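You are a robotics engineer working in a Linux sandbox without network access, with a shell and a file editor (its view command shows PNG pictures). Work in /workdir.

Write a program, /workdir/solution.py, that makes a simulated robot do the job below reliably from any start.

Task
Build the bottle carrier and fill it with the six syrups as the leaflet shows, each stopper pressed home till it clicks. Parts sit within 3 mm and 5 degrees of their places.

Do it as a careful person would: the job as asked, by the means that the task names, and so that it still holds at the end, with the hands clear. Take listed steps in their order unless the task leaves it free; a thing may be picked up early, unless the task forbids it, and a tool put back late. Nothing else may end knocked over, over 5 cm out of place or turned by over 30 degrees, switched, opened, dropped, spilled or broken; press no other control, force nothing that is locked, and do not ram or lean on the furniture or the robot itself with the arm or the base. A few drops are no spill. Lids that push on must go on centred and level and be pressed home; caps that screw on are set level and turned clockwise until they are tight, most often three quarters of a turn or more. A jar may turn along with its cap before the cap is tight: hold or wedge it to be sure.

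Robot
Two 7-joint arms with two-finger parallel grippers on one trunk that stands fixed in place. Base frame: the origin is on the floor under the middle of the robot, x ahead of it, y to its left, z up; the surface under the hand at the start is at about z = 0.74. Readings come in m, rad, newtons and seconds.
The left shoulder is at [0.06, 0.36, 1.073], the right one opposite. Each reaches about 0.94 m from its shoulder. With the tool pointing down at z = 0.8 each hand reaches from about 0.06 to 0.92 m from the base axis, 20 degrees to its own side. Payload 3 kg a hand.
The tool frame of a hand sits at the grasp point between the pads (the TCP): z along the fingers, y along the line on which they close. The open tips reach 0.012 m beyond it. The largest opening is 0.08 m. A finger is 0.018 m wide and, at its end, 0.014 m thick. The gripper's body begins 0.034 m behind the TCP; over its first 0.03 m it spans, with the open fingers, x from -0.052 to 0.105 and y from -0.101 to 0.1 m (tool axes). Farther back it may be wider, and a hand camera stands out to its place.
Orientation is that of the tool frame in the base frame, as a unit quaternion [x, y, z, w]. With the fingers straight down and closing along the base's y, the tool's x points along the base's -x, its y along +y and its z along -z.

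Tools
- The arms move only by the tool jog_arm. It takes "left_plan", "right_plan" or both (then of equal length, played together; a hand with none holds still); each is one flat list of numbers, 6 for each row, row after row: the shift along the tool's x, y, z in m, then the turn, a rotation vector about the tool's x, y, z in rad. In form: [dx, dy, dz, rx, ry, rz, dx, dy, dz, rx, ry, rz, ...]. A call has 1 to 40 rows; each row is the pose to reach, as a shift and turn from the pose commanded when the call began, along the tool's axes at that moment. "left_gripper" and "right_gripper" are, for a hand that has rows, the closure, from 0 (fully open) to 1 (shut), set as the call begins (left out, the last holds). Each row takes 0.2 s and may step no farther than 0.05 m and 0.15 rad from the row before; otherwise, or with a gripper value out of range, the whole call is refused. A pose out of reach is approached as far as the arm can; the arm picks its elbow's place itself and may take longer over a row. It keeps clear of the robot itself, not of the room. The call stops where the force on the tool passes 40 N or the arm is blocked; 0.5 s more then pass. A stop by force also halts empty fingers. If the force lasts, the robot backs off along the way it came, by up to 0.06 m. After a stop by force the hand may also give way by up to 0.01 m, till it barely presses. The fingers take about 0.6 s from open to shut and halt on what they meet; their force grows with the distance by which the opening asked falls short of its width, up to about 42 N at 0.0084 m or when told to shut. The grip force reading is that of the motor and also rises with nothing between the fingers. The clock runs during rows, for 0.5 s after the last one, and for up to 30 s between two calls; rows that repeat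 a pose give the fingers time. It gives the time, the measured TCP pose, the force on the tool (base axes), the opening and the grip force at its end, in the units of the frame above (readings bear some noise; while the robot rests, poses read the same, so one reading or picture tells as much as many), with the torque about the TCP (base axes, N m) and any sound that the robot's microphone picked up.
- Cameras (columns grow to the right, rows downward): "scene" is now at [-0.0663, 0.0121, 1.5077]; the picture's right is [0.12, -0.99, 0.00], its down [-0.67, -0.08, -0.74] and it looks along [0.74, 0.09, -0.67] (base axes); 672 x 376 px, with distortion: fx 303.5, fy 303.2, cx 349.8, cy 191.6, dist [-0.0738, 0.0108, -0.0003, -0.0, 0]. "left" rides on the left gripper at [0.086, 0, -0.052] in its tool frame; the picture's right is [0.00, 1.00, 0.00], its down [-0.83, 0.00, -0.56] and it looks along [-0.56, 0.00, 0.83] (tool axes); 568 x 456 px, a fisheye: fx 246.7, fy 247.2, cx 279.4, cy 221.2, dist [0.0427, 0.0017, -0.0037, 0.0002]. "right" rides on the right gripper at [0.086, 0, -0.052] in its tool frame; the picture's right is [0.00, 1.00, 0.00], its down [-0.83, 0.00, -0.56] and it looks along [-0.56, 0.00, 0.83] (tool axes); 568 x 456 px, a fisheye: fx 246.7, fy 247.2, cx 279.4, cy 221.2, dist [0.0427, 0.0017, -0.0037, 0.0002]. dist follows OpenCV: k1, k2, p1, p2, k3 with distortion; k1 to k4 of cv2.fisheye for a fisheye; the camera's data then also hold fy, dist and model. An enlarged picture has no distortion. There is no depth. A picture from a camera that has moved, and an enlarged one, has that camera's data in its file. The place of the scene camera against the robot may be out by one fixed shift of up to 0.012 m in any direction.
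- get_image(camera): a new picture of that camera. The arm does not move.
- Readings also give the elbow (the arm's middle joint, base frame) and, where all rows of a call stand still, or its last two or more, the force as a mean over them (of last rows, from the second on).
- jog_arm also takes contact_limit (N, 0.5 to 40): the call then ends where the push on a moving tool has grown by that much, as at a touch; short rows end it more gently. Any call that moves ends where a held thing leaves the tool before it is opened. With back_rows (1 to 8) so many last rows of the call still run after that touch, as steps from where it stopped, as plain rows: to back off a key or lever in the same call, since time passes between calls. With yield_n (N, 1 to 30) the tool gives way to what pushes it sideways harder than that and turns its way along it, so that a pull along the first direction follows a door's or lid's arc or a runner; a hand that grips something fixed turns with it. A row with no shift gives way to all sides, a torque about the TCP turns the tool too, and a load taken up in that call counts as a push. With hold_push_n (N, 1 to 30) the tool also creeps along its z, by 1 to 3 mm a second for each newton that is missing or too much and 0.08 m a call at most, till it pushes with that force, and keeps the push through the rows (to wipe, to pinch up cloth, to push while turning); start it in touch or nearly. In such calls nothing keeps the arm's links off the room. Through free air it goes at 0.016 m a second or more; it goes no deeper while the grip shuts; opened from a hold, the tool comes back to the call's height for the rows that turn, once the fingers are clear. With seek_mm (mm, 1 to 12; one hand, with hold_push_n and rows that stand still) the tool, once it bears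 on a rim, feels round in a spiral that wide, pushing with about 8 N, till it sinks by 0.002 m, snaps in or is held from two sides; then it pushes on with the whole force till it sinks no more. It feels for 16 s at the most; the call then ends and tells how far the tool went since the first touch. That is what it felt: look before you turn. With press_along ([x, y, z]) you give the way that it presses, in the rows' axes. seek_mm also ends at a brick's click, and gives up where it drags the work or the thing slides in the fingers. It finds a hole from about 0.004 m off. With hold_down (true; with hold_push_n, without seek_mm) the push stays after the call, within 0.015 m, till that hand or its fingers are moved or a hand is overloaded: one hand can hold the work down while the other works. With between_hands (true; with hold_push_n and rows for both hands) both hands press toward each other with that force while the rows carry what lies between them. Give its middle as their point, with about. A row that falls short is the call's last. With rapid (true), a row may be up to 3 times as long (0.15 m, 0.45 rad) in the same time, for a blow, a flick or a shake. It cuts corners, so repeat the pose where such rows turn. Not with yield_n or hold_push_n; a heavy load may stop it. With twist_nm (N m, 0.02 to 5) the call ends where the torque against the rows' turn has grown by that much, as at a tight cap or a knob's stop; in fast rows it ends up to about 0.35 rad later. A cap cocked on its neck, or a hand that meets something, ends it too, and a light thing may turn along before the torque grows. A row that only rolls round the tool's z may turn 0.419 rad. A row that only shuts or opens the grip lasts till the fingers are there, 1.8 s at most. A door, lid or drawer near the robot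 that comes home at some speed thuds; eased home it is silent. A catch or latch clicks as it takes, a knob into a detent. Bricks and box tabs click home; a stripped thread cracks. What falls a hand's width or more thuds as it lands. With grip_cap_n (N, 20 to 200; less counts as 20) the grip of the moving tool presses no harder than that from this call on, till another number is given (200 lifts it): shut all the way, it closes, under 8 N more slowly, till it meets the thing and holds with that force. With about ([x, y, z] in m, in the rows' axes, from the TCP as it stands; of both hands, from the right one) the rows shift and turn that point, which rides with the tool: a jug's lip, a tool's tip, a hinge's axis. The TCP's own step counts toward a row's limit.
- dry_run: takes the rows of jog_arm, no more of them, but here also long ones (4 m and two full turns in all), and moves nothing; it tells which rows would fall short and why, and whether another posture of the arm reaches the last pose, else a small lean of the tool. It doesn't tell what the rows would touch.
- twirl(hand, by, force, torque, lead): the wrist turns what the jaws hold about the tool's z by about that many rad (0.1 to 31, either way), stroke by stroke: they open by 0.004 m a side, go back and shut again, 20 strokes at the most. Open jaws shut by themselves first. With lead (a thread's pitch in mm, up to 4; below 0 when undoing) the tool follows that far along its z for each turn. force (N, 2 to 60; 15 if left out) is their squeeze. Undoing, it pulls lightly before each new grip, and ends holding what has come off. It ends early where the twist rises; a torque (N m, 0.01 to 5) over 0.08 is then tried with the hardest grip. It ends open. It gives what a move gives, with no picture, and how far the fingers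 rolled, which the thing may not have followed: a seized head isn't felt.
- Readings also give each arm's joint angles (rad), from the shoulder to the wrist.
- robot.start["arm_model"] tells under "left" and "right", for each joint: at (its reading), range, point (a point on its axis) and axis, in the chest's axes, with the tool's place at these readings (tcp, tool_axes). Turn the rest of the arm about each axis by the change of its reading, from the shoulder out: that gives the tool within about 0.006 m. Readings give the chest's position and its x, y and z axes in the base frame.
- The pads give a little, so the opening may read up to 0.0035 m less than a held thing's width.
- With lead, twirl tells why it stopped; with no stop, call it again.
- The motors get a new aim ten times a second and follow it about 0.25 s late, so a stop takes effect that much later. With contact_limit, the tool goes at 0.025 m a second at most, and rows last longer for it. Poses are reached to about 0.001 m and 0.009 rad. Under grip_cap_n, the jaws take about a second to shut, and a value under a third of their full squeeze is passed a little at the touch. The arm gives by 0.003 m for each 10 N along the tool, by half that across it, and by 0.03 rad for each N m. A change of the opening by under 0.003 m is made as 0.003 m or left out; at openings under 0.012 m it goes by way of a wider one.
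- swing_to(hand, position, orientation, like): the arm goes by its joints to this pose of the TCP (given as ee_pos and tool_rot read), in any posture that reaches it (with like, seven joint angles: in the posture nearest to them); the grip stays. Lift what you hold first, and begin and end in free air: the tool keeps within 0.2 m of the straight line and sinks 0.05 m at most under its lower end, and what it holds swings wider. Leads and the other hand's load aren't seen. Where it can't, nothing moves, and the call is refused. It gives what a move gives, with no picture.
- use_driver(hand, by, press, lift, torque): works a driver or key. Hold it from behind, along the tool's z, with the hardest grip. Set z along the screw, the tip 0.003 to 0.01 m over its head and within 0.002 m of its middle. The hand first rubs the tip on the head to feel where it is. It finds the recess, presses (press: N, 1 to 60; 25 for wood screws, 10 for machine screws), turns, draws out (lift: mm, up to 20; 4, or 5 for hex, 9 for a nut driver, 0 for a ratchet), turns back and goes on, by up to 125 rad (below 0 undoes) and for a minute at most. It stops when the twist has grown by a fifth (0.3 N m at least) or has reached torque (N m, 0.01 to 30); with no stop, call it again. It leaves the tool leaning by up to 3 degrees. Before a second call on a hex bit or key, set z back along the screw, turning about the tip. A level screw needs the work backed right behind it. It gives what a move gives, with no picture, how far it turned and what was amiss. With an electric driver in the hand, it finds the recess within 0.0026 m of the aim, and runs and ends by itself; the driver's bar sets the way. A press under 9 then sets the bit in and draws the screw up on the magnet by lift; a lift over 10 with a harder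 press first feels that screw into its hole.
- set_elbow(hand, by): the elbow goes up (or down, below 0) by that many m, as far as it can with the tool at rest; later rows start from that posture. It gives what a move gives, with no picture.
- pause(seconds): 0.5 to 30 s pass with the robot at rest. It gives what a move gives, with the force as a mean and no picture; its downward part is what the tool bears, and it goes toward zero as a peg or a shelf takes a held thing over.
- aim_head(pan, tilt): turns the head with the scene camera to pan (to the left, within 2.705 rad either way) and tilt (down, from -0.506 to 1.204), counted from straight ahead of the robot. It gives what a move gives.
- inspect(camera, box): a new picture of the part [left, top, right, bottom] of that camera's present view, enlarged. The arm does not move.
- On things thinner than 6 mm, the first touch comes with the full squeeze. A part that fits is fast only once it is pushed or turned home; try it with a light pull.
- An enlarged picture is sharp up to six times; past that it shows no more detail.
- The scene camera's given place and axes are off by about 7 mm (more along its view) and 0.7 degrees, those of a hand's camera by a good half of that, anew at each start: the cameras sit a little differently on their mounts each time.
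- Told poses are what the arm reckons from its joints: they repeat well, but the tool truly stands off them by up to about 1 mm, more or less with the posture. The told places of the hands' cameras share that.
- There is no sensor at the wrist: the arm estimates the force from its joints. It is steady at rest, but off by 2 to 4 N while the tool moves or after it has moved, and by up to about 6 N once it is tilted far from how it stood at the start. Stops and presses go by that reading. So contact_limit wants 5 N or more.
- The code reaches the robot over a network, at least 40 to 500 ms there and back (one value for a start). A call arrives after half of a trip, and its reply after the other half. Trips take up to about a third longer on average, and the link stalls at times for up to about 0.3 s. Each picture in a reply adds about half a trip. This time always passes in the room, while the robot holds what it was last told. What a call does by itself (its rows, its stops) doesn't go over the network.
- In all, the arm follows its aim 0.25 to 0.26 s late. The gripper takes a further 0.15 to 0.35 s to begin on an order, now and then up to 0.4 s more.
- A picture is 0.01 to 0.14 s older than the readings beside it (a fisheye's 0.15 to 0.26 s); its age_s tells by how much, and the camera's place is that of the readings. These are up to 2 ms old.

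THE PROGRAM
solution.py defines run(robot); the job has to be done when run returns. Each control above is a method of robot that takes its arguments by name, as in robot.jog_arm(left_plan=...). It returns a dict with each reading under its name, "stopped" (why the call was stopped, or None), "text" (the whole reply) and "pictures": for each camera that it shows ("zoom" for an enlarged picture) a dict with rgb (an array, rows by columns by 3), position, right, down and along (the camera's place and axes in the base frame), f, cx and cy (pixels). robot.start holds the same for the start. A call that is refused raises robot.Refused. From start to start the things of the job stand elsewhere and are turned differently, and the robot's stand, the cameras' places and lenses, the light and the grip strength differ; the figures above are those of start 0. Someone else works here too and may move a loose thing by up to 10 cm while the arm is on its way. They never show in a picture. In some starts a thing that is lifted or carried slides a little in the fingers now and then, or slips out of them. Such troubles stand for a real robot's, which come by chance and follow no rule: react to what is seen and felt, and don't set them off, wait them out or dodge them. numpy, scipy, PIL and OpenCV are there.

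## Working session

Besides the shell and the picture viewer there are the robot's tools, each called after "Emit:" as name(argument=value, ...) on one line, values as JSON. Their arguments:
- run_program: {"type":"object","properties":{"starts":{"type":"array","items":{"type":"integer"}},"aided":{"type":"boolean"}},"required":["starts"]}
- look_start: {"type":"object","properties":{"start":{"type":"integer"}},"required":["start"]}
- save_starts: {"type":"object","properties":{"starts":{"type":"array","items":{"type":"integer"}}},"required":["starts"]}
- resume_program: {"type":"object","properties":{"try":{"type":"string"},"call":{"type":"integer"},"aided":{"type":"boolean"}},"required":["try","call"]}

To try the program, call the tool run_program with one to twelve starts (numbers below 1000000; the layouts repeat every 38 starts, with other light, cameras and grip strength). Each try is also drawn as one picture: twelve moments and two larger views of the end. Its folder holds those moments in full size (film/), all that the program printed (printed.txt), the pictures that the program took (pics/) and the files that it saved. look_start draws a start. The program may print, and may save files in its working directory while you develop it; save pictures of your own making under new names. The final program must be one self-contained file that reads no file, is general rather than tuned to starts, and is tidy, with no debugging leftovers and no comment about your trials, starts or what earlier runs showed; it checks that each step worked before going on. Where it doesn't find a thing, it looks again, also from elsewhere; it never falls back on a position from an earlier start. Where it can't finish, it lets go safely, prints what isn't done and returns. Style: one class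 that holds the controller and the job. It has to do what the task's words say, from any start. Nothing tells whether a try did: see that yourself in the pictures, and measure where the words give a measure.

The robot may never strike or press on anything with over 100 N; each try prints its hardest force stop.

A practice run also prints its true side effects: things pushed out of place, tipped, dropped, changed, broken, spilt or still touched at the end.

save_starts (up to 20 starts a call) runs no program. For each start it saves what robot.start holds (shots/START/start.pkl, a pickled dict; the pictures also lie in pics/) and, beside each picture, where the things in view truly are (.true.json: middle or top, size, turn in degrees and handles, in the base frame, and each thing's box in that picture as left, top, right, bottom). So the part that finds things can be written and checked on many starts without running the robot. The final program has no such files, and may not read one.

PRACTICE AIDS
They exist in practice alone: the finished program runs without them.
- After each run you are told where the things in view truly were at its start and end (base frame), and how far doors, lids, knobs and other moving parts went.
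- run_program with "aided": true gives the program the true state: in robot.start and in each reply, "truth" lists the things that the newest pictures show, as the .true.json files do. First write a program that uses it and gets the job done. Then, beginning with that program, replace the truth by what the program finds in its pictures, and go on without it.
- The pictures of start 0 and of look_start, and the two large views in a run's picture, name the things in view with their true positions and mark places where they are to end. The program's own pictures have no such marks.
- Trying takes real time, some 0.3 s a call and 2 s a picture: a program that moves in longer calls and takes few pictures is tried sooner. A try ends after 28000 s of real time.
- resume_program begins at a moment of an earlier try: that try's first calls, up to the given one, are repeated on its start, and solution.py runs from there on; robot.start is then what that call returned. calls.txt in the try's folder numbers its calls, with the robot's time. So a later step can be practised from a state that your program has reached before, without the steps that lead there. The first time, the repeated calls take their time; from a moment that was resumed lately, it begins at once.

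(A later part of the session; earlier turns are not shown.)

```bash
cd /workdir && wc -l src/*.py && cat src/a_geometry.py src/b_shapes.py
```

```text
  209 src/a_geometry.py
  189 src/b_shapes.py
  148 src/c_vision.py
  178 src/d_search.py
  108 src/e_grasps.py
  255 src/f_robot.py
  356 src/g_handling.py
   73 src/h_job.py
 1516 total
"""Builds the bottle carrier as its leaflet shows and fills it with the six syrups.

Every part is found by matching its known outline to pictures of the hand cameras, which are
first calibrated on the fingers. Poses are 4 x 4 matrices in the base frame. The frame of a part
has its origin at the end that goes in first, and its z points back along the way in.
"""
from contextlib import suppress
from functools import cache
from itertools import product
from types import SimpleNamespace as Record

import cv2
import numpy as np
from scipy.spatial.transform import Rotation

MM = 0.001
PI = np.pi
TABLE = 0.74
OPENING = 0.08
SWIVEL = 0.75
X, Y, Z = np.eye(3)
HANDS = ("left", "right")
SIDE = {"left": 1, "right": -1}
OTHER = {"left": "right", "right": "left"}
inv, norm = np.linalg.inv, np.linalg.norm


# ---------------------------------------------------------------------------------- geometry

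def pose(place=(0, 0, 0), rotvec=(0, 0, 0)):
    matrix = np.eye(4)
    matrix[:3, :3] = cv2.Rodrigues(np.array(rotvec, float))[0]
    matrix[:3, 3] = place
    return matrix


def shift(x=0.0, y=0.0, z=0.0):
    return pose((x, y, z))


def turn(axis, angle):
    return pose(rotvec=np.multiply(axis, angle))


def axes(place, z, x):
    """The pose at place whose z axis is z and whose x axis lies as near to x as it can."""
    z = unit(np.asarray(z, float))
    y = unit(np.cross(z, x))
    matrix = pose(place)
    matrix[:3, :3] = np.column_stack([np.cross(y, z), y, z])
    return matrix


def unit(vectors):
    return vectors / np.maximum(norm(vectors, axis=-1, keepdims=True), 1e-12)


def apply(matrix, points):
    return np.asarray(points) @ matrix[:3, :3].T + matrix[:3, 3]


def rotvec_of(matrix):
    return Rotation.from_matrix(matrix[:3, :3]).as_rotvec()


def heading_of(matrix):
    return np.arctan2(matrix[1, 0], matrix[0, 0])


def box_corners(low, high):
    return np.stack(np.meshgrid(*zip(low, high)), -1).reshape(-1, 3)


def raised(matrix, height):
    """The same pose, lifted to at least that height."""
    return shift(z=max(0.0, height - matrix[2, 3])) @ matrix


def tool_pose(coords):
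    """Tool pose from place, lean (a level rotation vector) and twist about the upright."""
    return pose(coords[:3], (*coords[3:5], 0)) @ turn(Z, coords[5]) @ turn(Y, PI)


def tool_coords(hand, tool):
    """Inverse of tool_pose. The twist is unwrapped so as to lie in the range of the wrist."""
    lean = unit(np.cross(-Z, tool[:3, 2])) * np.arccos(np.clip(-tool[2, 2], -1, 1))
    twist = heading_of(pose(rotvec=-lean) @ tool @ turn(Y, PI))
    middle = middle_twist(hand, tool)
    return np.r_[tool[:3, 3], lean[:2], middle + (twist - middle + PI) % (2 * PI) - PI]


def path_between(hand, start, end, step, turn_step=0.11):
    """Tool poses in equal steps after start up to end, with the wrist kept inside its range."""
    first, last = tool_coords(hand, start), tool_coords(hand, end)
    if norm(rotvec_of(inv(start) @ end)) < 0.5:
        last[5] = first[5] + (last[5] - first[5] + PI) % (2 * PI) - PI
    change = last - first
    count = np.ceil(max(norm(change[:3]) / step, (norm(change[3:5]) + abs(change[5])) / turn_step, 1))
    return [tool_pose(first + change * (i + 1) / count) for i in range(int(count))]


def shoulder_of(hand):
    return np.array([0.06, 0.36 * SIDE[hand], 1.073])


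def wrist_offset(hand, tool):
    return apply(tool, (0, 0, -0.207)) - shoulder_of(hand)


def middle_twist(hand, tool):
    offset = wrist_offset(hand, tool)
    return np.arctan2(offset[1], offset[0]) - SIDE[hand] * PI / 4


def stretch(hand, tool):
    """Distance from shoulder to wrist at this pose; the straight arm measures 0.719 m."""
    offset = wrist_offset(hand, tool)
    along = offset @ tool[:3, 2]
    return np.hypot(np.sqrt(offset @ offset - along ** 2) - 0.088, along)


def arm_posture(hand, tool, swivel=SWIVEL):
    """Place of the elbow and pose of the wrist, with the elbow swung outward from the top by swivel."""
    upper_arm, forearm = 0.3266, 0.3927
    offset = back = -wrist_offset(hand, tool)
    for _ in range(4):
        wrist = 0.088 * axes(offset, tool[:3, 2], back)[:3, 0] - offset
        along = min(upper_arm, (upper_arm ** 2 - forearm ** 2 + wrist @ wrist) / (2 * norm(wrist)))
        out = (axes(wrist, wrist, Z) @ turn(Z, -SIDE[hand] * swivel))[:3, 0]
        elbow = along * unit(wrist) + np.sqrt(upper_arm ** 2 - along ** 2) * out
        back = elbow + 0.1 * out - wrist
    inward = np.cross(back, tool[:3, 2]) * SIDE[hand]
    return shoulder_of(hand) + elbow, axes(shoulder_of(hand) + wrist, inward, -back)


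# ------------------------------------------------------------------------------------ solids
# A set of solids is a pair of arrays: the inverse of each one's pose, and its three half sizes
# with a flag that makes a cylinder about z of the box.

def block(xs, ys, zs):
    low, high = np.sort([xs, ys, zs], axis=1).T * MM
    return pose(-(low + high) / 2)[None], np.r_[(high - low) / 2, 0][None]


def cylinder(radius, zs):
    frames, sizes = block((-radius, radius), (-radius, radius), zs)
    return frames, sizes + (0, 0, 0, 1)


def union(*solids):
    return tuple(np.concatenate(arrays) for arrays in zip(*solids))


def placed(solids, matrix):
    return solids[0] @ inv(matrix), solids[1]


def local_points(solids, points):
    return points @ solids[0][:, :3, :3].transpose(0, 2, 1) + solids[0][:, None, :3, 3]


def distance_to(solids, points):
    """Signed distance of each point from the nearest solid."""
    local, sizes = local_points(solids, points), solids[1][:, None]
    outside = np.abs(local) - sizes[..., :3]
    radial = norm(local[..., :2], axis=2) - sizes[..., 0]
    is_round = sizes[..., 3] > 0
    outside[..., 0] = np.where(is_round, radial, outside[..., 0])
    outside[..., 1] = np.where(is_round, -1.0, outside[..., 1])
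    return (norm(np.maximum(outside, 0), axis=2) + np.minimum(outside.max(2), 0)).min(0)


def clearance(solids, points, horizon=0.05):
    """Least distance between the points and the solids, counted up to the horizon."""
    middles = inv(solids[0])[:, :3, 3]
    reach = (np.abs(solids[0][:, :3, :3]) * solids[1][:, :3, None]).sum(1) + horizon
    near = ((middles - reach < points.max(0)) & (middles + reach > points.min(0))).all(1)
    return min(horizon, distance_to([array[near] for array in solids], points).min()) if near.any() else horizon


def hidden_by(solids, points, eye):
    """Which points have a solid between them and the eye."""
    start = local_points(solids, points)
    ray = local_points(solids, eye[None]) - start
    ray[np.abs(ray) < 1e-9] = 1e-9
    half = solids[1][:, None, :3] - 0.4 * MM
    near, far = (-np.sign(ray) * half - start) / ray, (np.sign(ray) * half - start) / ray
    square = (ray[..., :2] ** 2).sum(2)
    closest = -(start[..., :2] * ray[..., :2]).sum(2) / square
    inside = closest ** 2 - ((start[..., :2] ** 2).sum(2) - half[..., 0] ** 2) / square
    chord = np.sign(inside) * np.sqrt(np.abs(inside))
    is_round = solids[1][:, None, 3] > 0
    near = np.maximum(near[..., 2], np.where(is_round, closest - chord, near[..., :2].max(2)))
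    far = np.minimum(far[..., 2], np.where(is_round, closest + chord, far[..., :2].min(2)))
    return ((far > np.maximum(near, 0)) & (near < 1)).any(0)


def surface_points(solids, spacing=15 * MM):
    points = []
    for frame, size in zip(*solids):
        steps = [np.linspace(-1, 1, int(np.ceil(2 * half / spacing)) + 1) for half in size[:3]]
        grid = np.stack(np.meshgrid(*steps), -1).reshape(-1, 3)
        grid = grid[np.abs(grid).max(1) == 1]
        if size[3]:
            grid[:, :2] = unit(grid[:, :2]) * np.abs(grid[:, :2]).max(1, keepdims=True)
        points.append(apply(inv(frame), grid * size[:3]))
    return np.vstack(points)


# ------------------------------------------------------------------------------------ shapes
# Edges are arrays of samples, each with a point, a tangent and the normals of its two faces.
# Sizes are given in mm.

def line(start, end, first, second, spacing=4.0):
    start, end = np.array(start, float), np.array(end, float)
    count = max(1, round(norm(end - start) / spacing))
    points = start + np.outer((np.arange(count) + 0.5) / count, end - start)
    return np.array([[p * MM, unit(end - start), first, second] for p in points], float)


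def circle(radius, z, first, second, count=32):
    """A round edge about the z axis; first and second are normals as (outward, along z)."""
    angles = (np.arange(count) + 0.5) * 2 * PI / count
    out = np.column_stack([np.cos(angles), np.sin(angles), 0 * angles])
    return np.stack([(out * radius + Z * z) * MM, np.cross(Z, out),
                     out * first[0] + Z * first[1], out * second[0] + Z * second[1]], 1)


def moved(edges, matrix):
    result = edges @ matrix[:3, :3].T
    result[:, 0] += matrix[:3, 3]
    return result


def prism(section, ys, ends=True, spacing=4.0):
    """Edges of a section, given anticlockwise in x and z, that is drawn out along y."""
    corners = np.array([(x, 0, z) for x, z in section], float)
    following = np.roll(corners, -1, 0)
    normals = unit(np.cross(Y, following - corners))
    edges = []
    for i, (corner, after, normal) in enumerate(zip(corners, following, normals)):
        if normals[i - 1] @ (after - corner) < 0:
            edges.append(line(corner + Y * ys[0], corner + Y * ys[1], normals[i - 1], normal,
                              min(spacing, (ys[1] - ys[0]) / 3)))
        for y, face in zip(ys, (-Y, Y)) if ends else ():
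            edges.append(line(corner + Y * y, after + Y * y, face, normal, spacing))
    return np.vstack(edges)


def rims(profile):
    """The convex round edges of a solid whose profile is a list of (radius, z)."""
    steps = unit(np.diff(profile, axis=0))
    normals = steps[:, ::-1] * (1, -1)
    return np.vstack([circle(*profile[i], normals[i - 1], normals[i])
                      for i in range(1, len(steps)) if normals[i - 1] @ steps[i] < 0])


def limbs(profile, eye):
    """The edges at which the sides of a round solid turn away from the eye."""
    edges, eye = [np.empty((0, 4, 3))], eye / MM
    toward, distance = np.arctan2(eye[1], eye[0]), np.hypot(eye[0], eye[1])
    for (r0, z0), (r1, z1) in zip(profile, profile[1:]):
        if z1 - z0 < 2:
            continue
        cosine = (r0 + (r1 - r0) / (z1 - z0) * (eye[2] - z0)) / max(distance, 1e-9)
        for sign in (-1, 1) if abs(cosine) < 1 else ():
            angle = toward + sign * np.arccos(cosine)
            out = np.array([np.cos(angle), np.sin(angle), 0])
            start, end = out * r0 + Z * z0, out * r1 + Z * z1
            sight = unit(eye - start)
            edges.append(line(start, end, sight, -sight, np.clip((z1 - z0) / 12, 1.2, 5)))
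    return np.vstack(edges)


def shape(solids, edges=None, profile=None, creases=True):
    edges = rims(profile) if edges is None else edges
    low, high = np.sort(edges[:, 0], axis=0)[[0, -1]]
    frame, size = max(zip(*solids), key=lambda solid: solid[1][:3].prod())
    core = np.random.default_rng(0).uniform(-1, 1, (40, 3)) * np.where(size[:3] > 0.03, 0.93, 0.55) * size[:3]
    return Record(solids=solids, edges=edges, profile=profile, creases=creases, corners=box_corners(low, high),
                  middle=(low + high) / 2, points=surface_points(solids, 12 * MM), core=apply(inv(frame), core))


def crate_shape():
    def wall(x0, x1, bevel):
        return [(x0, 0), (x1, 0), (x1, 60 - bevel), (x1 - bevel, 60), (x0 + bevel, 60), (x0, 60 - bevel)]

    def above(edges, height):
        return edges[edges[:, 0, 2] > height * MM]

    side = moved(prism(wall(61, 69, 1.2), (-116, 116), False), turn(Z, PI / 2))
    half = np.vstack([
        side[(side[:, 0, 2] > 0.05) | (side[:, 0, 1] > 0.065)],
        above(prism(wall(93.4, 97.4, 1.2), (-59, 59), False), 50),
        above(moved(prism(wall(25.4, 60, 1.2), (-109, -99), False, 2), turn(Z, PI / 2)), 50),
        above(moved(prism(wall(-60, -25.4, 1.2), (-109, -99), False, 2), turn(Z, PI / 2)), 50),
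        line((110.2, -24, 60), (110.2, 24, 60), -X, Z, 3),
        line((118, -60, 60), (118, 60, 60), X, Z, 3), line((118, -67, 0), (118, 67, 0), X, -Z),
        line((118, 69, 2), (118, 69, 57), X, Y), line((118, -69, 2), (118, -69, 57), X, -Y),
        moved(circle(4.5, 118, (0, 1), (0, -1), 20), pose(Z * 0.038, Y * PI / 2))])
    solids = union(block((-118, 118), (61, 69), (0, 59)), block((93.4, 97.4), (-61, 61), (0, 59)),
                   block((110.2, 118), (-61, 61), (0, 60)), block((97, 111), (25.4, 61), (0, 59)),
                   block((97, 111), (-25.4, -61), (0, 59)))
    return shape(union(solids, placed(solids, turn(Z, PI)), block((-118, 118), (-69, 69), (0, 8))),
                 np.vstack([half, moved(half, turn(Z, PI))]), creases=False)


def divider_shape(half, top_slots, bottom_slots):
    bottom = [(x + dx, z) for x in bottom_slots for dx, z in
              ((-5.4, 0), (-3.4, 2), (-3.4, 36), (3.4, 36), (3.4, 2), (5.4, 0))]
    top = [(x + dx, z) for x in top_slots for dx, z in
           ((5.4, 72), (3.4, 70), (3.4, 36), (-3.4, 36), (-3.4, 70), (-5.4, 72))]
    section = [(-half, 0), *bottom, (half, 0), (half, 58), (half - 4, 68), (half - 14, 72), *top,
               (14 - half, 72), (4 - half, 68), (-half, 58)]
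    solids = union(block((-half, half), (-3, 3), (0, 58)), block((10 - half, half - 10), (-3, 3), (0, 70.5)))
    return shape(solids, prism(section, (-3, 3)))


def post_shape():
    edges = [prism([(-6, 0), (6, 0), (6, 240), (-6, 240)], (-25, 25), spacing=5.0)]
    for radius, height, count in ((4.7, 30, 20), (8.7, 218, 32)):
        for sign in (-1, 1):
            hole = circle(radius, 6, (0, 1), (-1, 0), count)
            edges.append(moved(hole, shift(z=height * MM) @ turn(Y, sign * PI / 2)))
    return shape(block((-6, 6), (-25, 25), (0, 240)), np.vstack(edges))


def bottle_shape():
    profile = [(0, 0), (24, 0), (27, 4), (27, 98), (23, 114), (13, 129), (13, 165), (0, 165)]
    edges = np.vstack([circle(13, 165, (0, 1), (1, 0), 48), circle(10.3, 165, (0, 1), (-1, 0), 32),
                       circle(27, 4, (1, 0), (0.8, -0.6))])
    return shape(union(cylinder(27, (0, 105)), cylinder(20, (105, 122)), cylinder(13, (122, 164))), edges, profile)


def tray_shape():
    outline = [(-170, 0), (170, 0), (170, 12), (-170, 12)]
    edges = np.vstack([prism(outline, (-125, 125), False, 8),
                       moved(prism([(x * 145 / 170, z) for x, z in outline], (-150, 150), False, 8), turn(Z, PI / 2))])
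    rim = union(block((-170, 170), (141, 145), (0, 12)), block((166, 170), (-145, 145), (0, 12)))
    solids = union(rim, placed(rim, turn(Z, PI)), block((-170, 170), (-145, 145), (0, 4)))
    return shape(solids, edges[edges[:, 0, 2] > 0], creases=True)


def finger_shape(gap):
    """The edges of both fingers that their camera sees, in the tool frame."""
    corners = np.array([
        (7.93, -0.21, 9.76), (7.98, 9.75, 9.91), (8.74, 9.4, -5.9), (8.71, -0.21, -5.82), (-8.73, 0, -5.85),
        (-8.81, 7.87, -6), (8.58, 8.22, -6.32), (9.91, 17.52, -22.47), (8.26, 14.4, 9.67), (8.13, 14.6, -6.19),
        (8.45, 15.74, -6.09), (9.96, 25.41, -22.76), (10.01, 25.39, -30.06), (-9.47, 8.46, -6.75),
        (-10.68, 16.17, -20.06)]) + Y * gap / 2 / MM
    pairs = ((0, 1), (1, 2), (2, 3), (4, 5), (1, 8), (8, 9), (10, 11), (11, 12), (6, 7), (13, 14))
    edges = np.vstack([line(0.88 * corners[a] + 0.12 * corners[b], 0.12 * corners[a] + 0.88 * corners[b], X, -X, 0.9)
                       for a, b in pairs])
    return shape(block((0, 0), (0, 0), (90, 90)), np.vstack([edges, edges * (1, -1, 1)]))


def finger_solids(gap):
    inner = gap / 2 / MM
    finger = union(block((-9, 9), (inner, inner + 14.6), (-6, 12)),
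                   block((-10, 10), (inner + 8, inner + 21), (-15, -6)),
                   block((-10.5, 10.5), (inner + 11, inner + 26), (-35, -15)))
    return union(finger, placed(finger, turn(Z, PI)))


def finger_points(gap):
    finger = ONE_FINGER + Y * gap / 2
    return np.vstack([finger, -finger * (1, 1, -1)])


def forearm_points(hand, tool):
    return apply(arm_posture(hand, tool)[1], FOREARM_POINTS)


ONE_FINGER = surface_points(tuple(array[:3] for array in finger_solids(0)), 6 * MM)
TABLE_TOP = block((400, 1400), (-1000, 1000), (600, TABLE / MM))
HAND_BODY = union(block((-21, 21), (-101, 101), (-105, -35)), block((-52, -21), (-22, 22), (-90, -45)))
CAMERA_BODY = union(placed(block((-15, 15), (-17, 17), (-12, 14)), pose((0.088, 0, -0.055), Y * -0.6)),
                    block((20, 80), (-8, 8), (-105, -60)))
WRIST = union(cylinder(48, (-160, -105)), cylinder(85, (-290, -160)))
HAND_POINTS = np.vstack([surface_points(union(HAND_BODY, CAMERA_BODY), 12 * MM), surface_points(WRIST, 25 * MM)])
FOREARM_POINTS = surface_points(union(cylinder(56, (-45, 125)), block((-200, 0), (-40, 40), (40, 125))), 22 * MM)
CAMERA_MOUNT = axes((0.086, 0, -0.052), (-0.5622, 0, 0.8271), Y)

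SHAPES = {
    "crate": crate_shape(),
    "tray": tray_shape(),
    "long divider": divider_shape(92.5, (32, -32), ()),
    "short divider": divider_shape(60.5, (), (0,)),
    "post": post_shape(),
    "rod": shape(cylinder(7.6, (0.5, 249.5)), profile=[(0, 0), (6, 0), (8, 2), (8, 248), (6, 250), (0, 250)]),
    "bottle": bottle_shape(),
    "stopper": shape(union(cylinder(8.6, (1, 15)), cylinder(13.4, (15.5, 28.5))), profile=[
        (0, 0), (7.5, 0), (9, 2), (9, 15), (12.7, 15), (14, 16.3), (14, 27.7), (12.7, 29), (0, 29)]),
    "peg": shape(union(cylinder(3.6, (1, 20)), cylinder(8.4, (20.5, 47.5))), profile=[
        (0, 0), (2.5, 0), (4, 3), (4, 20), (7.5, 20), (9, 21.5), (9, 46.5), (7.5, 48), (0, 48)]),
}
```

```bash
cd /workdir && cat src/c_vision.py src/d_search.py
```

```text
# ------------------------------------------------------------------------------------ vision

BINS = 8


def project(view, points):
    local = apply(inv(view.camera), points)
    return view.f * local[..., :2] / np.maximum(local[..., 2:], 1e-3) + view.centre


def sample(image, pixels):
    pixels = pixels.astype(np.float32)
    return cv2.remap(image, pixels[..., 0], pixels[..., 1], cv2.INTER_LINEAR, borderMode=cv2.BORDER_REPLICATE)


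def direction_bins(normals):
    return np.round(np.arctan2(normals[..., 1], normals[..., 0]) * BINS / PI).astype(int) % BINS


def gradients(image):
    """Slopes across and down in the most telling colour, and a mask for each edge direction."""
    across, down = (cv2.Sobel(image, cv2.CV_32F, *order) for order in ((1, 0), (0, 1)))
    best = (across ** 2 + down ** 2).argmax(2)[..., None]
    across, down = (np.take_along_axis(slope, best, 2)[..., 0] for slope in (across, down))
    angle = np.arctan2(down, across) * BINS / PI % BINS
    return across, down, [np.abs(np.abs(angle - i) - BINS / 2) > BINS / 2 - 0.9 for i in range(BINS)]


def edge_distances(image, least):
    """For each direction, how far every pixel is from an edge of that direction."""
    across, down, masks = gradients(image)
    edges = cv2.Canny((8 * across).astype(np.int16), (8 * down).astype(np.int16),
                      32 * least, 56 * least, L2gradient=True) > 0
    return np.array([cv2.distanceTransform((~(edges & mask)).astype(np.uint8), cv2.DIST_L2, 3) for mask in masks])


def make_view(picture, camera, hands, gains=1.0):
    """An enlarged picture with its camera's pose; hands are the solids that may block the sight."""
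    image = cv2.GaussianBlur((picture["rgb"] * gains).astype(np.float32), (0, 0), 0.9)
    grain = np.percentile(np.abs(image[2:] - image[:-2]).max(2), 35)
    least = max(2.2, 3.0 * grain)
    return Record(image=image, camera=camera, f=picture["f"], hands=hands, least=least,
                  centre=np.array([picture["cx"], picture["cy"]]), distances=edge_distances(image, least))


def fisheye_box(lens, camera, points, margin):
    """The box in the picture of a hand camera that holds the points."""
    local = apply(inv(camera), points)
    angle = np.minimum(np.arctan2(norm(local[:, :2], axis=1), local[:, 2]), 0.95)
    radius = angle * np.polyval([*lens["dist"][::-1], 1], angle ** 2)
    pixels = lens["f"] * radius[:, None] * unit(local[:, :2]) + (lens["cx"], lens["cy"])
    size = np.array(lens["rgb"].shape[1::-1])
    low = np.clip(pixels.min(0) - margin, 0, size - 40)
    return [int(value) for value in (*low, *np.clip(pixels.max(0) + margin, low + 40, size))]


def visible_edges(model, where, view, others):
    """Points of the model's edges that the view shows, their pixels, and the edges' normals there."""
    eye = apply(inv(where), view.camera[:3, 3])
    edges = model.edges if model.profile is None else np.vstack([model.edges, limbs(model.profile, eye)])
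    facing = (edges[:, 2:] * unit(eye - edges[:, :1])).sum(2)
    edges = moved(edges[(facing.max(1) > 0.02) & (model.creases | (facing.min(1) < 0.02))], where)
    pixels = project(view, edges[:, 0])
    along = project(view, edges[:, 0] + edges[:, 1] * MM) - pixels
    scale = view.f * MM / norm(edges[:, 0] - view.camera[:3, 3], axis=1)
    keep = (pixels > 4).all(1) & (pixels < np.array(view.image.shape[1::-1]) - 5).all(1)
    keep &= norm(along, axis=1) > 0.15 * scale
    keep &= ~hidden_by(union(placed(model.solids, where), view.hands, *others), edges[:, 0], view.camera[:3, 3])
    return edges[keep, 0], pixels[keep], unit(along[keep])[:, ::-1] * (1, -1)


def pixel_slopes(view, points, pivot):
    """How the pixels of points move with a shift along, and a turn about, each axis of pivot."""
    arms = points - pivot[:3, 3]
    motions = [np.broadcast_to(axis, arms.shape) for axis in pivot[:3, :3].T]
    motions += [np.cross(axis, arms) for axis in pivot[:3, :3].T]
    return (project(view, points + 1e-5 * np.array(motions)) - project(view, points)).transpose(1, 2, 0) / 1e-5


def nearest_edges(view, pixels, normals, reach):
    """Offset along each normal of the best edge within reach pixels, and that edge's strength."""
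    steps = np.arange(-reach - 1.5, reach + 1.6, 0.5)
    track = pixels[:, None] + steps[:, None] * normals[:, None]
    sideways = (normals[:, ::-1] * (1, -1))[:, None]
    colours = sum(sample(view.image, track + k * sideways) for k in (-1.5, 0, 1.5)) / 3
    slope = norm(colours[:, 4:] - colours[:, :-4], axis=2)
    before, at, after, steps = slope[:, :-2], slope[:, 1:-1], slope[:, 2:], steps[3:-3]
    peaks = np.where((at >= before) & (at > after), at, 0)
    best = np.arange(len(pixels)), (np.sqrt(peaks) * np.exp(-0.7 * (steps / reach) ** 2)).argmax(1)
    bend = np.minimum(before[best] - 2 * at[best] + after[best], -1e-6)
    return steps[best[1]] + np.clip(0.25 * (before[best] - after[best]) / bend, -0.25, 0.25), peaks[best]


def coarse_step(sights, pivot, spread):
    """Annealed random search for the motion that lays the most model edges on picture edges."""
    slopes = [pixel_slopes(view, points, pivot) * spread for view, points, _, _ in sights]
    across = np.vstack([np.einsum("nij,ni->nj", slope, sight[3]) for slope, sight in zip(slopes, sights)])
    information = across.T @ across / len(across)
    random = np.random.default_rng(0)
    trials = random.normal(size=(1200, 6)) * random.uniform(0.3, 1.3, (1200, 1))
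    trials[0] = 0
    for width in np.geomspace(max(2.5, 0.25 * np.sqrt(np.trace(information))), 1.5, 6):
        score = -0.004 * len(across) * (trials ** 2).sum(1)
        for (view, _, pixels, normals), slope in zip(sights, slopes):
            spots = (pixels + 0.5 + (trials @ slope.reshape(-1, 6).T).reshape(len(trials), -1, 2)).astype(int)
            spots = np.clip(spots, 0, np.array(view.image.shape[1::-1]) - 1)
            gaps = view.distances[direction_bins(normals), spots[..., 1], spots[..., 0]]
            score += (1 / (1 + (gaps / width) ** 2)).sum(1)
        best = trials[np.argsort(-score)[:25]]
        scatter = np.linalg.cholesky(inv(information / width ** 2 + 1.5 * np.eye(6)))
        noise = random.normal(size=(500, 6)) @ scatter.T * random.uniform(0.1, 0.8, (500, 1))
        trials = np.vstack([best, np.repeat(best, 20, 0) + noise])
    return best[0] * spread


def fit(model, guess, views, spread, pivot=None, others=(), search=True):
    """Pose of the model that suits the views, and the share of its visible edges that was found.

    spread tells how far the guess may be out along and about the axes of pivot, which is by
    default a level frame at the middle of the model.
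    """
    pivot = pose(apply(guess, model.middle)) if pivot is None else pivot
    spread, motion, where, share = np.array(spread, float), np.zeros(6), guess, 0.0
    for reach in ((None,) if search else ()) + (4, 3, 2, 2):
        sights = [(view, *visible_edges(model, where, view, others)) for view in views]
        sights = [sight for sight in sights if len(sight[1])]
        if sum(len(sight[1]) for sight in sights) < 12:
            return where, 0.0
        if reach is None:
            motion = coarse_step(sights, pivot, spread)
        else:
            frame = pivot @ pose(motion[:3])
            slopes = np.vstack([np.einsum("nij,ni->nj", pixel_slopes(view, points, frame), normals)
                                for view, points, _, normals in sights]) * spread
            offsets, strengths = np.hstack([np.array(nearest_edges(view, pixels, normals, reach)) / [[1], [view.least]]
                                            for view, _, pixels, normals in sights])
            trust = np.clip((strengths - 1) / 3, 0, 1) * min(1.0, 60 / len(offsets)) / 0.5 ** 2
            step = np.zeros(6)
            for _ in range(4):
                weights = trust / (1 + ((offsets - slopes @ step) / (0.35 * reach)) ** 2) ** 2
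                step = np.linalg.solve(slopes.T * weights @ slopes + np.eye(6),
                                       slopes.T * weights @ offsets - motion / spread)
            motion = motion + step * spread
            share = np.mean((np.abs(offsets - slopes @ step) < 1.2) & (strengths > 1.3))
        where = pivot @ pose(motion[:3], motion[3:]) @ inv(pivot) @ guess
    return where, share


# ------------------------------------------------------------------------------------ search

CELL, LAYER, BORDER, OUTLINE = 1.5 * MM, 4 * MM, 150, 64
GRID = np.stack(np.meshgrid(np.arange(0.5, 1.02, CELL), np.arange(-0.66, 0.74, CELL)), -1)
WOOD = (190, 148, 88)
# Ranges of hue (degrees), saturation and brightness after the white balance.
COLOURS = {
    "teal": ((95, 210), (0.08, 1), (0, 9)), "grey": ((-60, 300), (0, 0.36), (0, 9)),
    "light wood": ((28, 52), (0.28, 0.75), (0.15, 9)), "dark wood": ((8, 31), (0.3, 0.85), (0, 0.72)),
    "raspberry": ((-30, 25), (0.45, 1), (0, 9)), "quince": ((28, 52), (0.55, 1), (0, 9)),
    "mint": ((55, 130), (0.3, 1), (0, 9)),
}
SYRUPS = ("mint", "quince", "raspberry")


def standing(height, sweep):
    return [(shift(z=TABLE + height * MM), sweep)]


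def lying(kind, heights, sweep, tilt=(0, 0, 0)):
    return [(pose((0, 0, TABLE + height * MM), tilt) @ turn(Y, PI / 2) @ pose(-SHAPES[kind].middle), sweep)
            for height in heights]


def sort(count, colours, rests, lean):
    return Record(count=count, colours=colours, rests=rests, lean=lean)


# How many there are of each kind, their colours, the ways in which they rest with the angle
# through which each has to be tried, and how far they may lean from those.
KINDS = {
    "crate": sort(1, ["teal"], standing(0, PI), 0.0015),
    "tray": sort(2, ["grey"], standing(-2, PI), 0.002),
    "long divider": sort(1, ["light wood"], standing(4, PI), 0.03),
    "short divider": sort(2, ["light wood"], standing(4, PI), 0.03),
    "post": sort(2, ["light wood"], lying("post", (7, 22), PI) + lying("post", (18,), 2 * PI, X * 0.28)
                 + lying("post", (18,), 2 * PI, Y * 0.08), 0.12),
    "rod": sort(1, ["dark wood"], lying("rod", (10, 24), PI), 0.03),
    "bottle": sort(6, SYRUPS, standing(4, 0), 0.005),
    "stopper": sort(6, ["dark wood"], standing(4, 0), 0.03),
    "peg": sort(2, ["dark wood"], lying("peg", (11, 21), 2 * PI), 0.04),
}


def white_balance(views):
    """Gains that give the table's wood a standard colour."""
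    colours = np.vstack([view.image[::4, ::4].reshape(-1, 3) for view in views])
    red, green, blue = (colours + 1).T
    wood = colours[(blue < 0.85 * green) & (green < 1.1 * red) & (green > 0.6 * red)]
    return WOOD / np.median(wood, axis=0)


def colour_masks(image):
    tones = cv2.cvtColor(image / 255, cv2.COLOR_RGB2HSV)
    tones[..., 0] -= 360 * (tones[..., 0] > 300)
    return {name: cv2.inRange(tones, *np.transpose(ranges).astype(float)) > 0 for name, ranges in COLOURS.items()}


def colour_of(kind, where, views, others):
    """The colour of its kind that the part shows most, and on what share of what is in sight."""
    points, pixels = apply(where, SHAPES[kind].core), [np.zeros((1, 3), np.float32)]
    for view in views:
        spots = project(view, points)
        seen = ((spots > 0) & (spots < view.image.shape[1::-1])).all(1)
        seen &= ~hidden_by(union(view.hands, *others), points, view.camera[:3, 3])
        pixels.append(sample(view.image, spots[None])[0, seen])
    masks = colour_masks(np.vstack(pixels)[None])
    return max(((name, masks[name].mean()) for name in KINDS[kind].colours), key=lambda item: item[1])


def evidence(views, height):
    """How strongly the views show edges of each direction, then each colour, in a level plane."""
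    total = np.zeros((BINS + len(COLOURS), *GRID.shape[:2]), np.float32)
    weights = np.full(GRID.shape[:2], 0.3, np.float32)
    for view in views:
        aside = GRID[:, :1, 1] - view.camera[1, 3]
        rows = slice(*np.flatnonzero(np.abs(aside) < 0.75 * (view.camera[2, 3] - height) + 0.05)[[0, -1]])
        pixels = project(view, np.dstack([GRID[rows], np.full(GRID[rows].shape[:2], height)]))
        inside = ((pixels > 3) & (pixels < np.array(view.image.shape[1::-1]) - 4)).all(2)
        weight = (inside / (1 + (aside[rows] / 0.2) ** 2)).astype(np.float32)
        image = sample(view.image, pixels)
        across, down, masks = gradients(image)
        contrast = (across ** 2 + down ** 2) / (cv2.blur(image[..., 1], (9, 9)) + 40) ** 2
        edges = [cv2.dilate(contrast / (contrast + 0.08) * mask, np.ones((3, 3))) for mask in masks]
        total[:, rows] += weight * np.array([*edges, *colour_masks(image).values()])
        weights[rows] += weight
    return np.pad((255 * total / weights).astype(np.uint8), ((0, 0), (BORDER, BORDER), (BORDER, BORDER)))


def outline(model, rest):
    """Points and level normals of the edges that a resting model shows from straight above."""
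    above = Record(camera=axes((0, 0, 4), -Z, X), f=3200, centre=np.array([500, 500]),
                   image=np.empty((1000, 1000, 0)), hands=TABLE_TOP)
    points, _, normals = visible_edges(model, rest, above, ())
    chosen = np.linspace(0, len(points) - 1, OUTLINE).astype(int)
    return points[chosen], normals[chosen] * (1, -1)


def likely_poses(kind, layer, count):
    """The poses on the table at which the views suit a part of that kind most, best first."""
    model, size, poses = SHAPES[kind], GRID.shape[:2], []
    best, choice = np.zeros(size, np.uint16), np.zeros(size, np.uint16)
    colours = [BINS + list(COLOURS).index(name) for name in KINDS[kind].colours]
    for rest, sweep in KINDS[kind].rests:
        points, normals = outline(model, rest)
        core = apply(rest, model.core[:OUTLINE // 3])
        paint = layer(round(core[:, 2].mean() / LAYER))[colours].max(0)
        layers = [layer(round(z / LAYER)) for z in points[:, 2]]
        steps = max(1, int(sweep * norm(points[:, :2], axis=1).max() / 0.0045))
        for spin in (turn(Z, sweep * i / steps) for i in range(steps)):
            maps = [edges[i] for edges, i in zip(layers, direction_bins(normals @ spin[:2, :2].T))] + [paint] * len(core)
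            score = np.zeros(size, np.uint16)
            for found, (x, y, _) in zip(maps, np.round(apply(spin, [*points, *core]) / CELL).astype(int) + BORDER):
                score += found[y:y + size[0], x:x + size[1]]
            choice[score > best] = len(poses)
            best = np.maximum(best, score)
            poses.append(spin @ rest)
    peaks = np.argwhere(best >= np.maximum(cv2.dilate(best, np.ones((11, 11))), 0.3 * 255 * OUTLINE))
    peaks = sorted(map(tuple, peaks), key=best.__getitem__, reverse=True)[:count]
    return [(best[peak] / 255 / 85, shift(*GRID[peak]) @ poses[choice[peak]]) for peak in peaks]


def end_for_end(kind):
    return pose(2 * SHAPES[kind].middle, X * PI)


def solids_of(parts):
    return [placed(SHAPES[part.kind].solids, part.pose) for part in parts]


def middle_of(part):
    return apply(part.pose, SHAPES[part.kind].middle)


def corners_of(part):
    return apply(part.pose, SHAPES[part.kind].corners)


def overlap(part, other):
    if (part.kind == "tray") != (other.kind == "tray"):
        return False
    inset = apply(part.pose, SHAPES[part.kind].points)
    inset += 0.1 * (middle_of(part) - inset)
    return np.mean(distance_to(solids_of([other])[0], inset) < 0.5 * MM) > 0.12


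def measure(kind, guess, views, others, play):
    """The part that suits the views best near the guess, with a score of at most 1."""
    model, lean = SHAPES[kind], KINDS[kind].lean
    spin = play / norm(model.corners[0] - model.middle) * (KINDS[kind].rests[0][1] > 0)
    where, share = fit(model, guess, views, (play, play, 0.001 + lean / 20, lean, lean, spin + 1e-4), others=others)
    where = shift(z=max(0.0, TABLE - apply(where, model.points)[:, 2].min())) @ where
    colour, coloured = colour_of(kind, where, views, others)
    return Record(kind=kind, pose=where, colour=colour, share=share, score=share * min(1.0, coloured / 0.8))


def views_of(views, where):
    return [view for view in views if abs(view.camera[1, 3] - where[1, 3]) < 0.36]


def find_parts(views, known, doubts=()):
    """All parts that the views show besides the known ones; those like the doubts are taken last."""
    layer, parts = cache(lambda level: evidence(views, level * LAYER)), list(known)
    for kind, about in KINDS.items():
        missing = about.count - sum(part.kind == kind for part in parts)
        others, found = solids_of(part for part in parts if part.kind != "tray"), []
        for match, guess in likely_poses(kind, layer, 2 * missing + 6) if missing else ():
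            for variant in (np.eye(4), end_for_end(kind))[:1 + (kind == "post")]:
                part = measure(kind, guess @ variant, views_of(views, guess), others, 3 * MM)
                part.score = match * np.sqrt(part.score)
                found.append(part)
        for part in sorted(found, key=lambda part: sum(doubt.kind == kind and overlap(part, doubt) for doubt in doubts) - part.score):
            if missing and part.score > 0.42 and not any(overlap(part, other) for other in parts):
                parts.append(part)
                missing -= 1
    return parts[len(known):]
```

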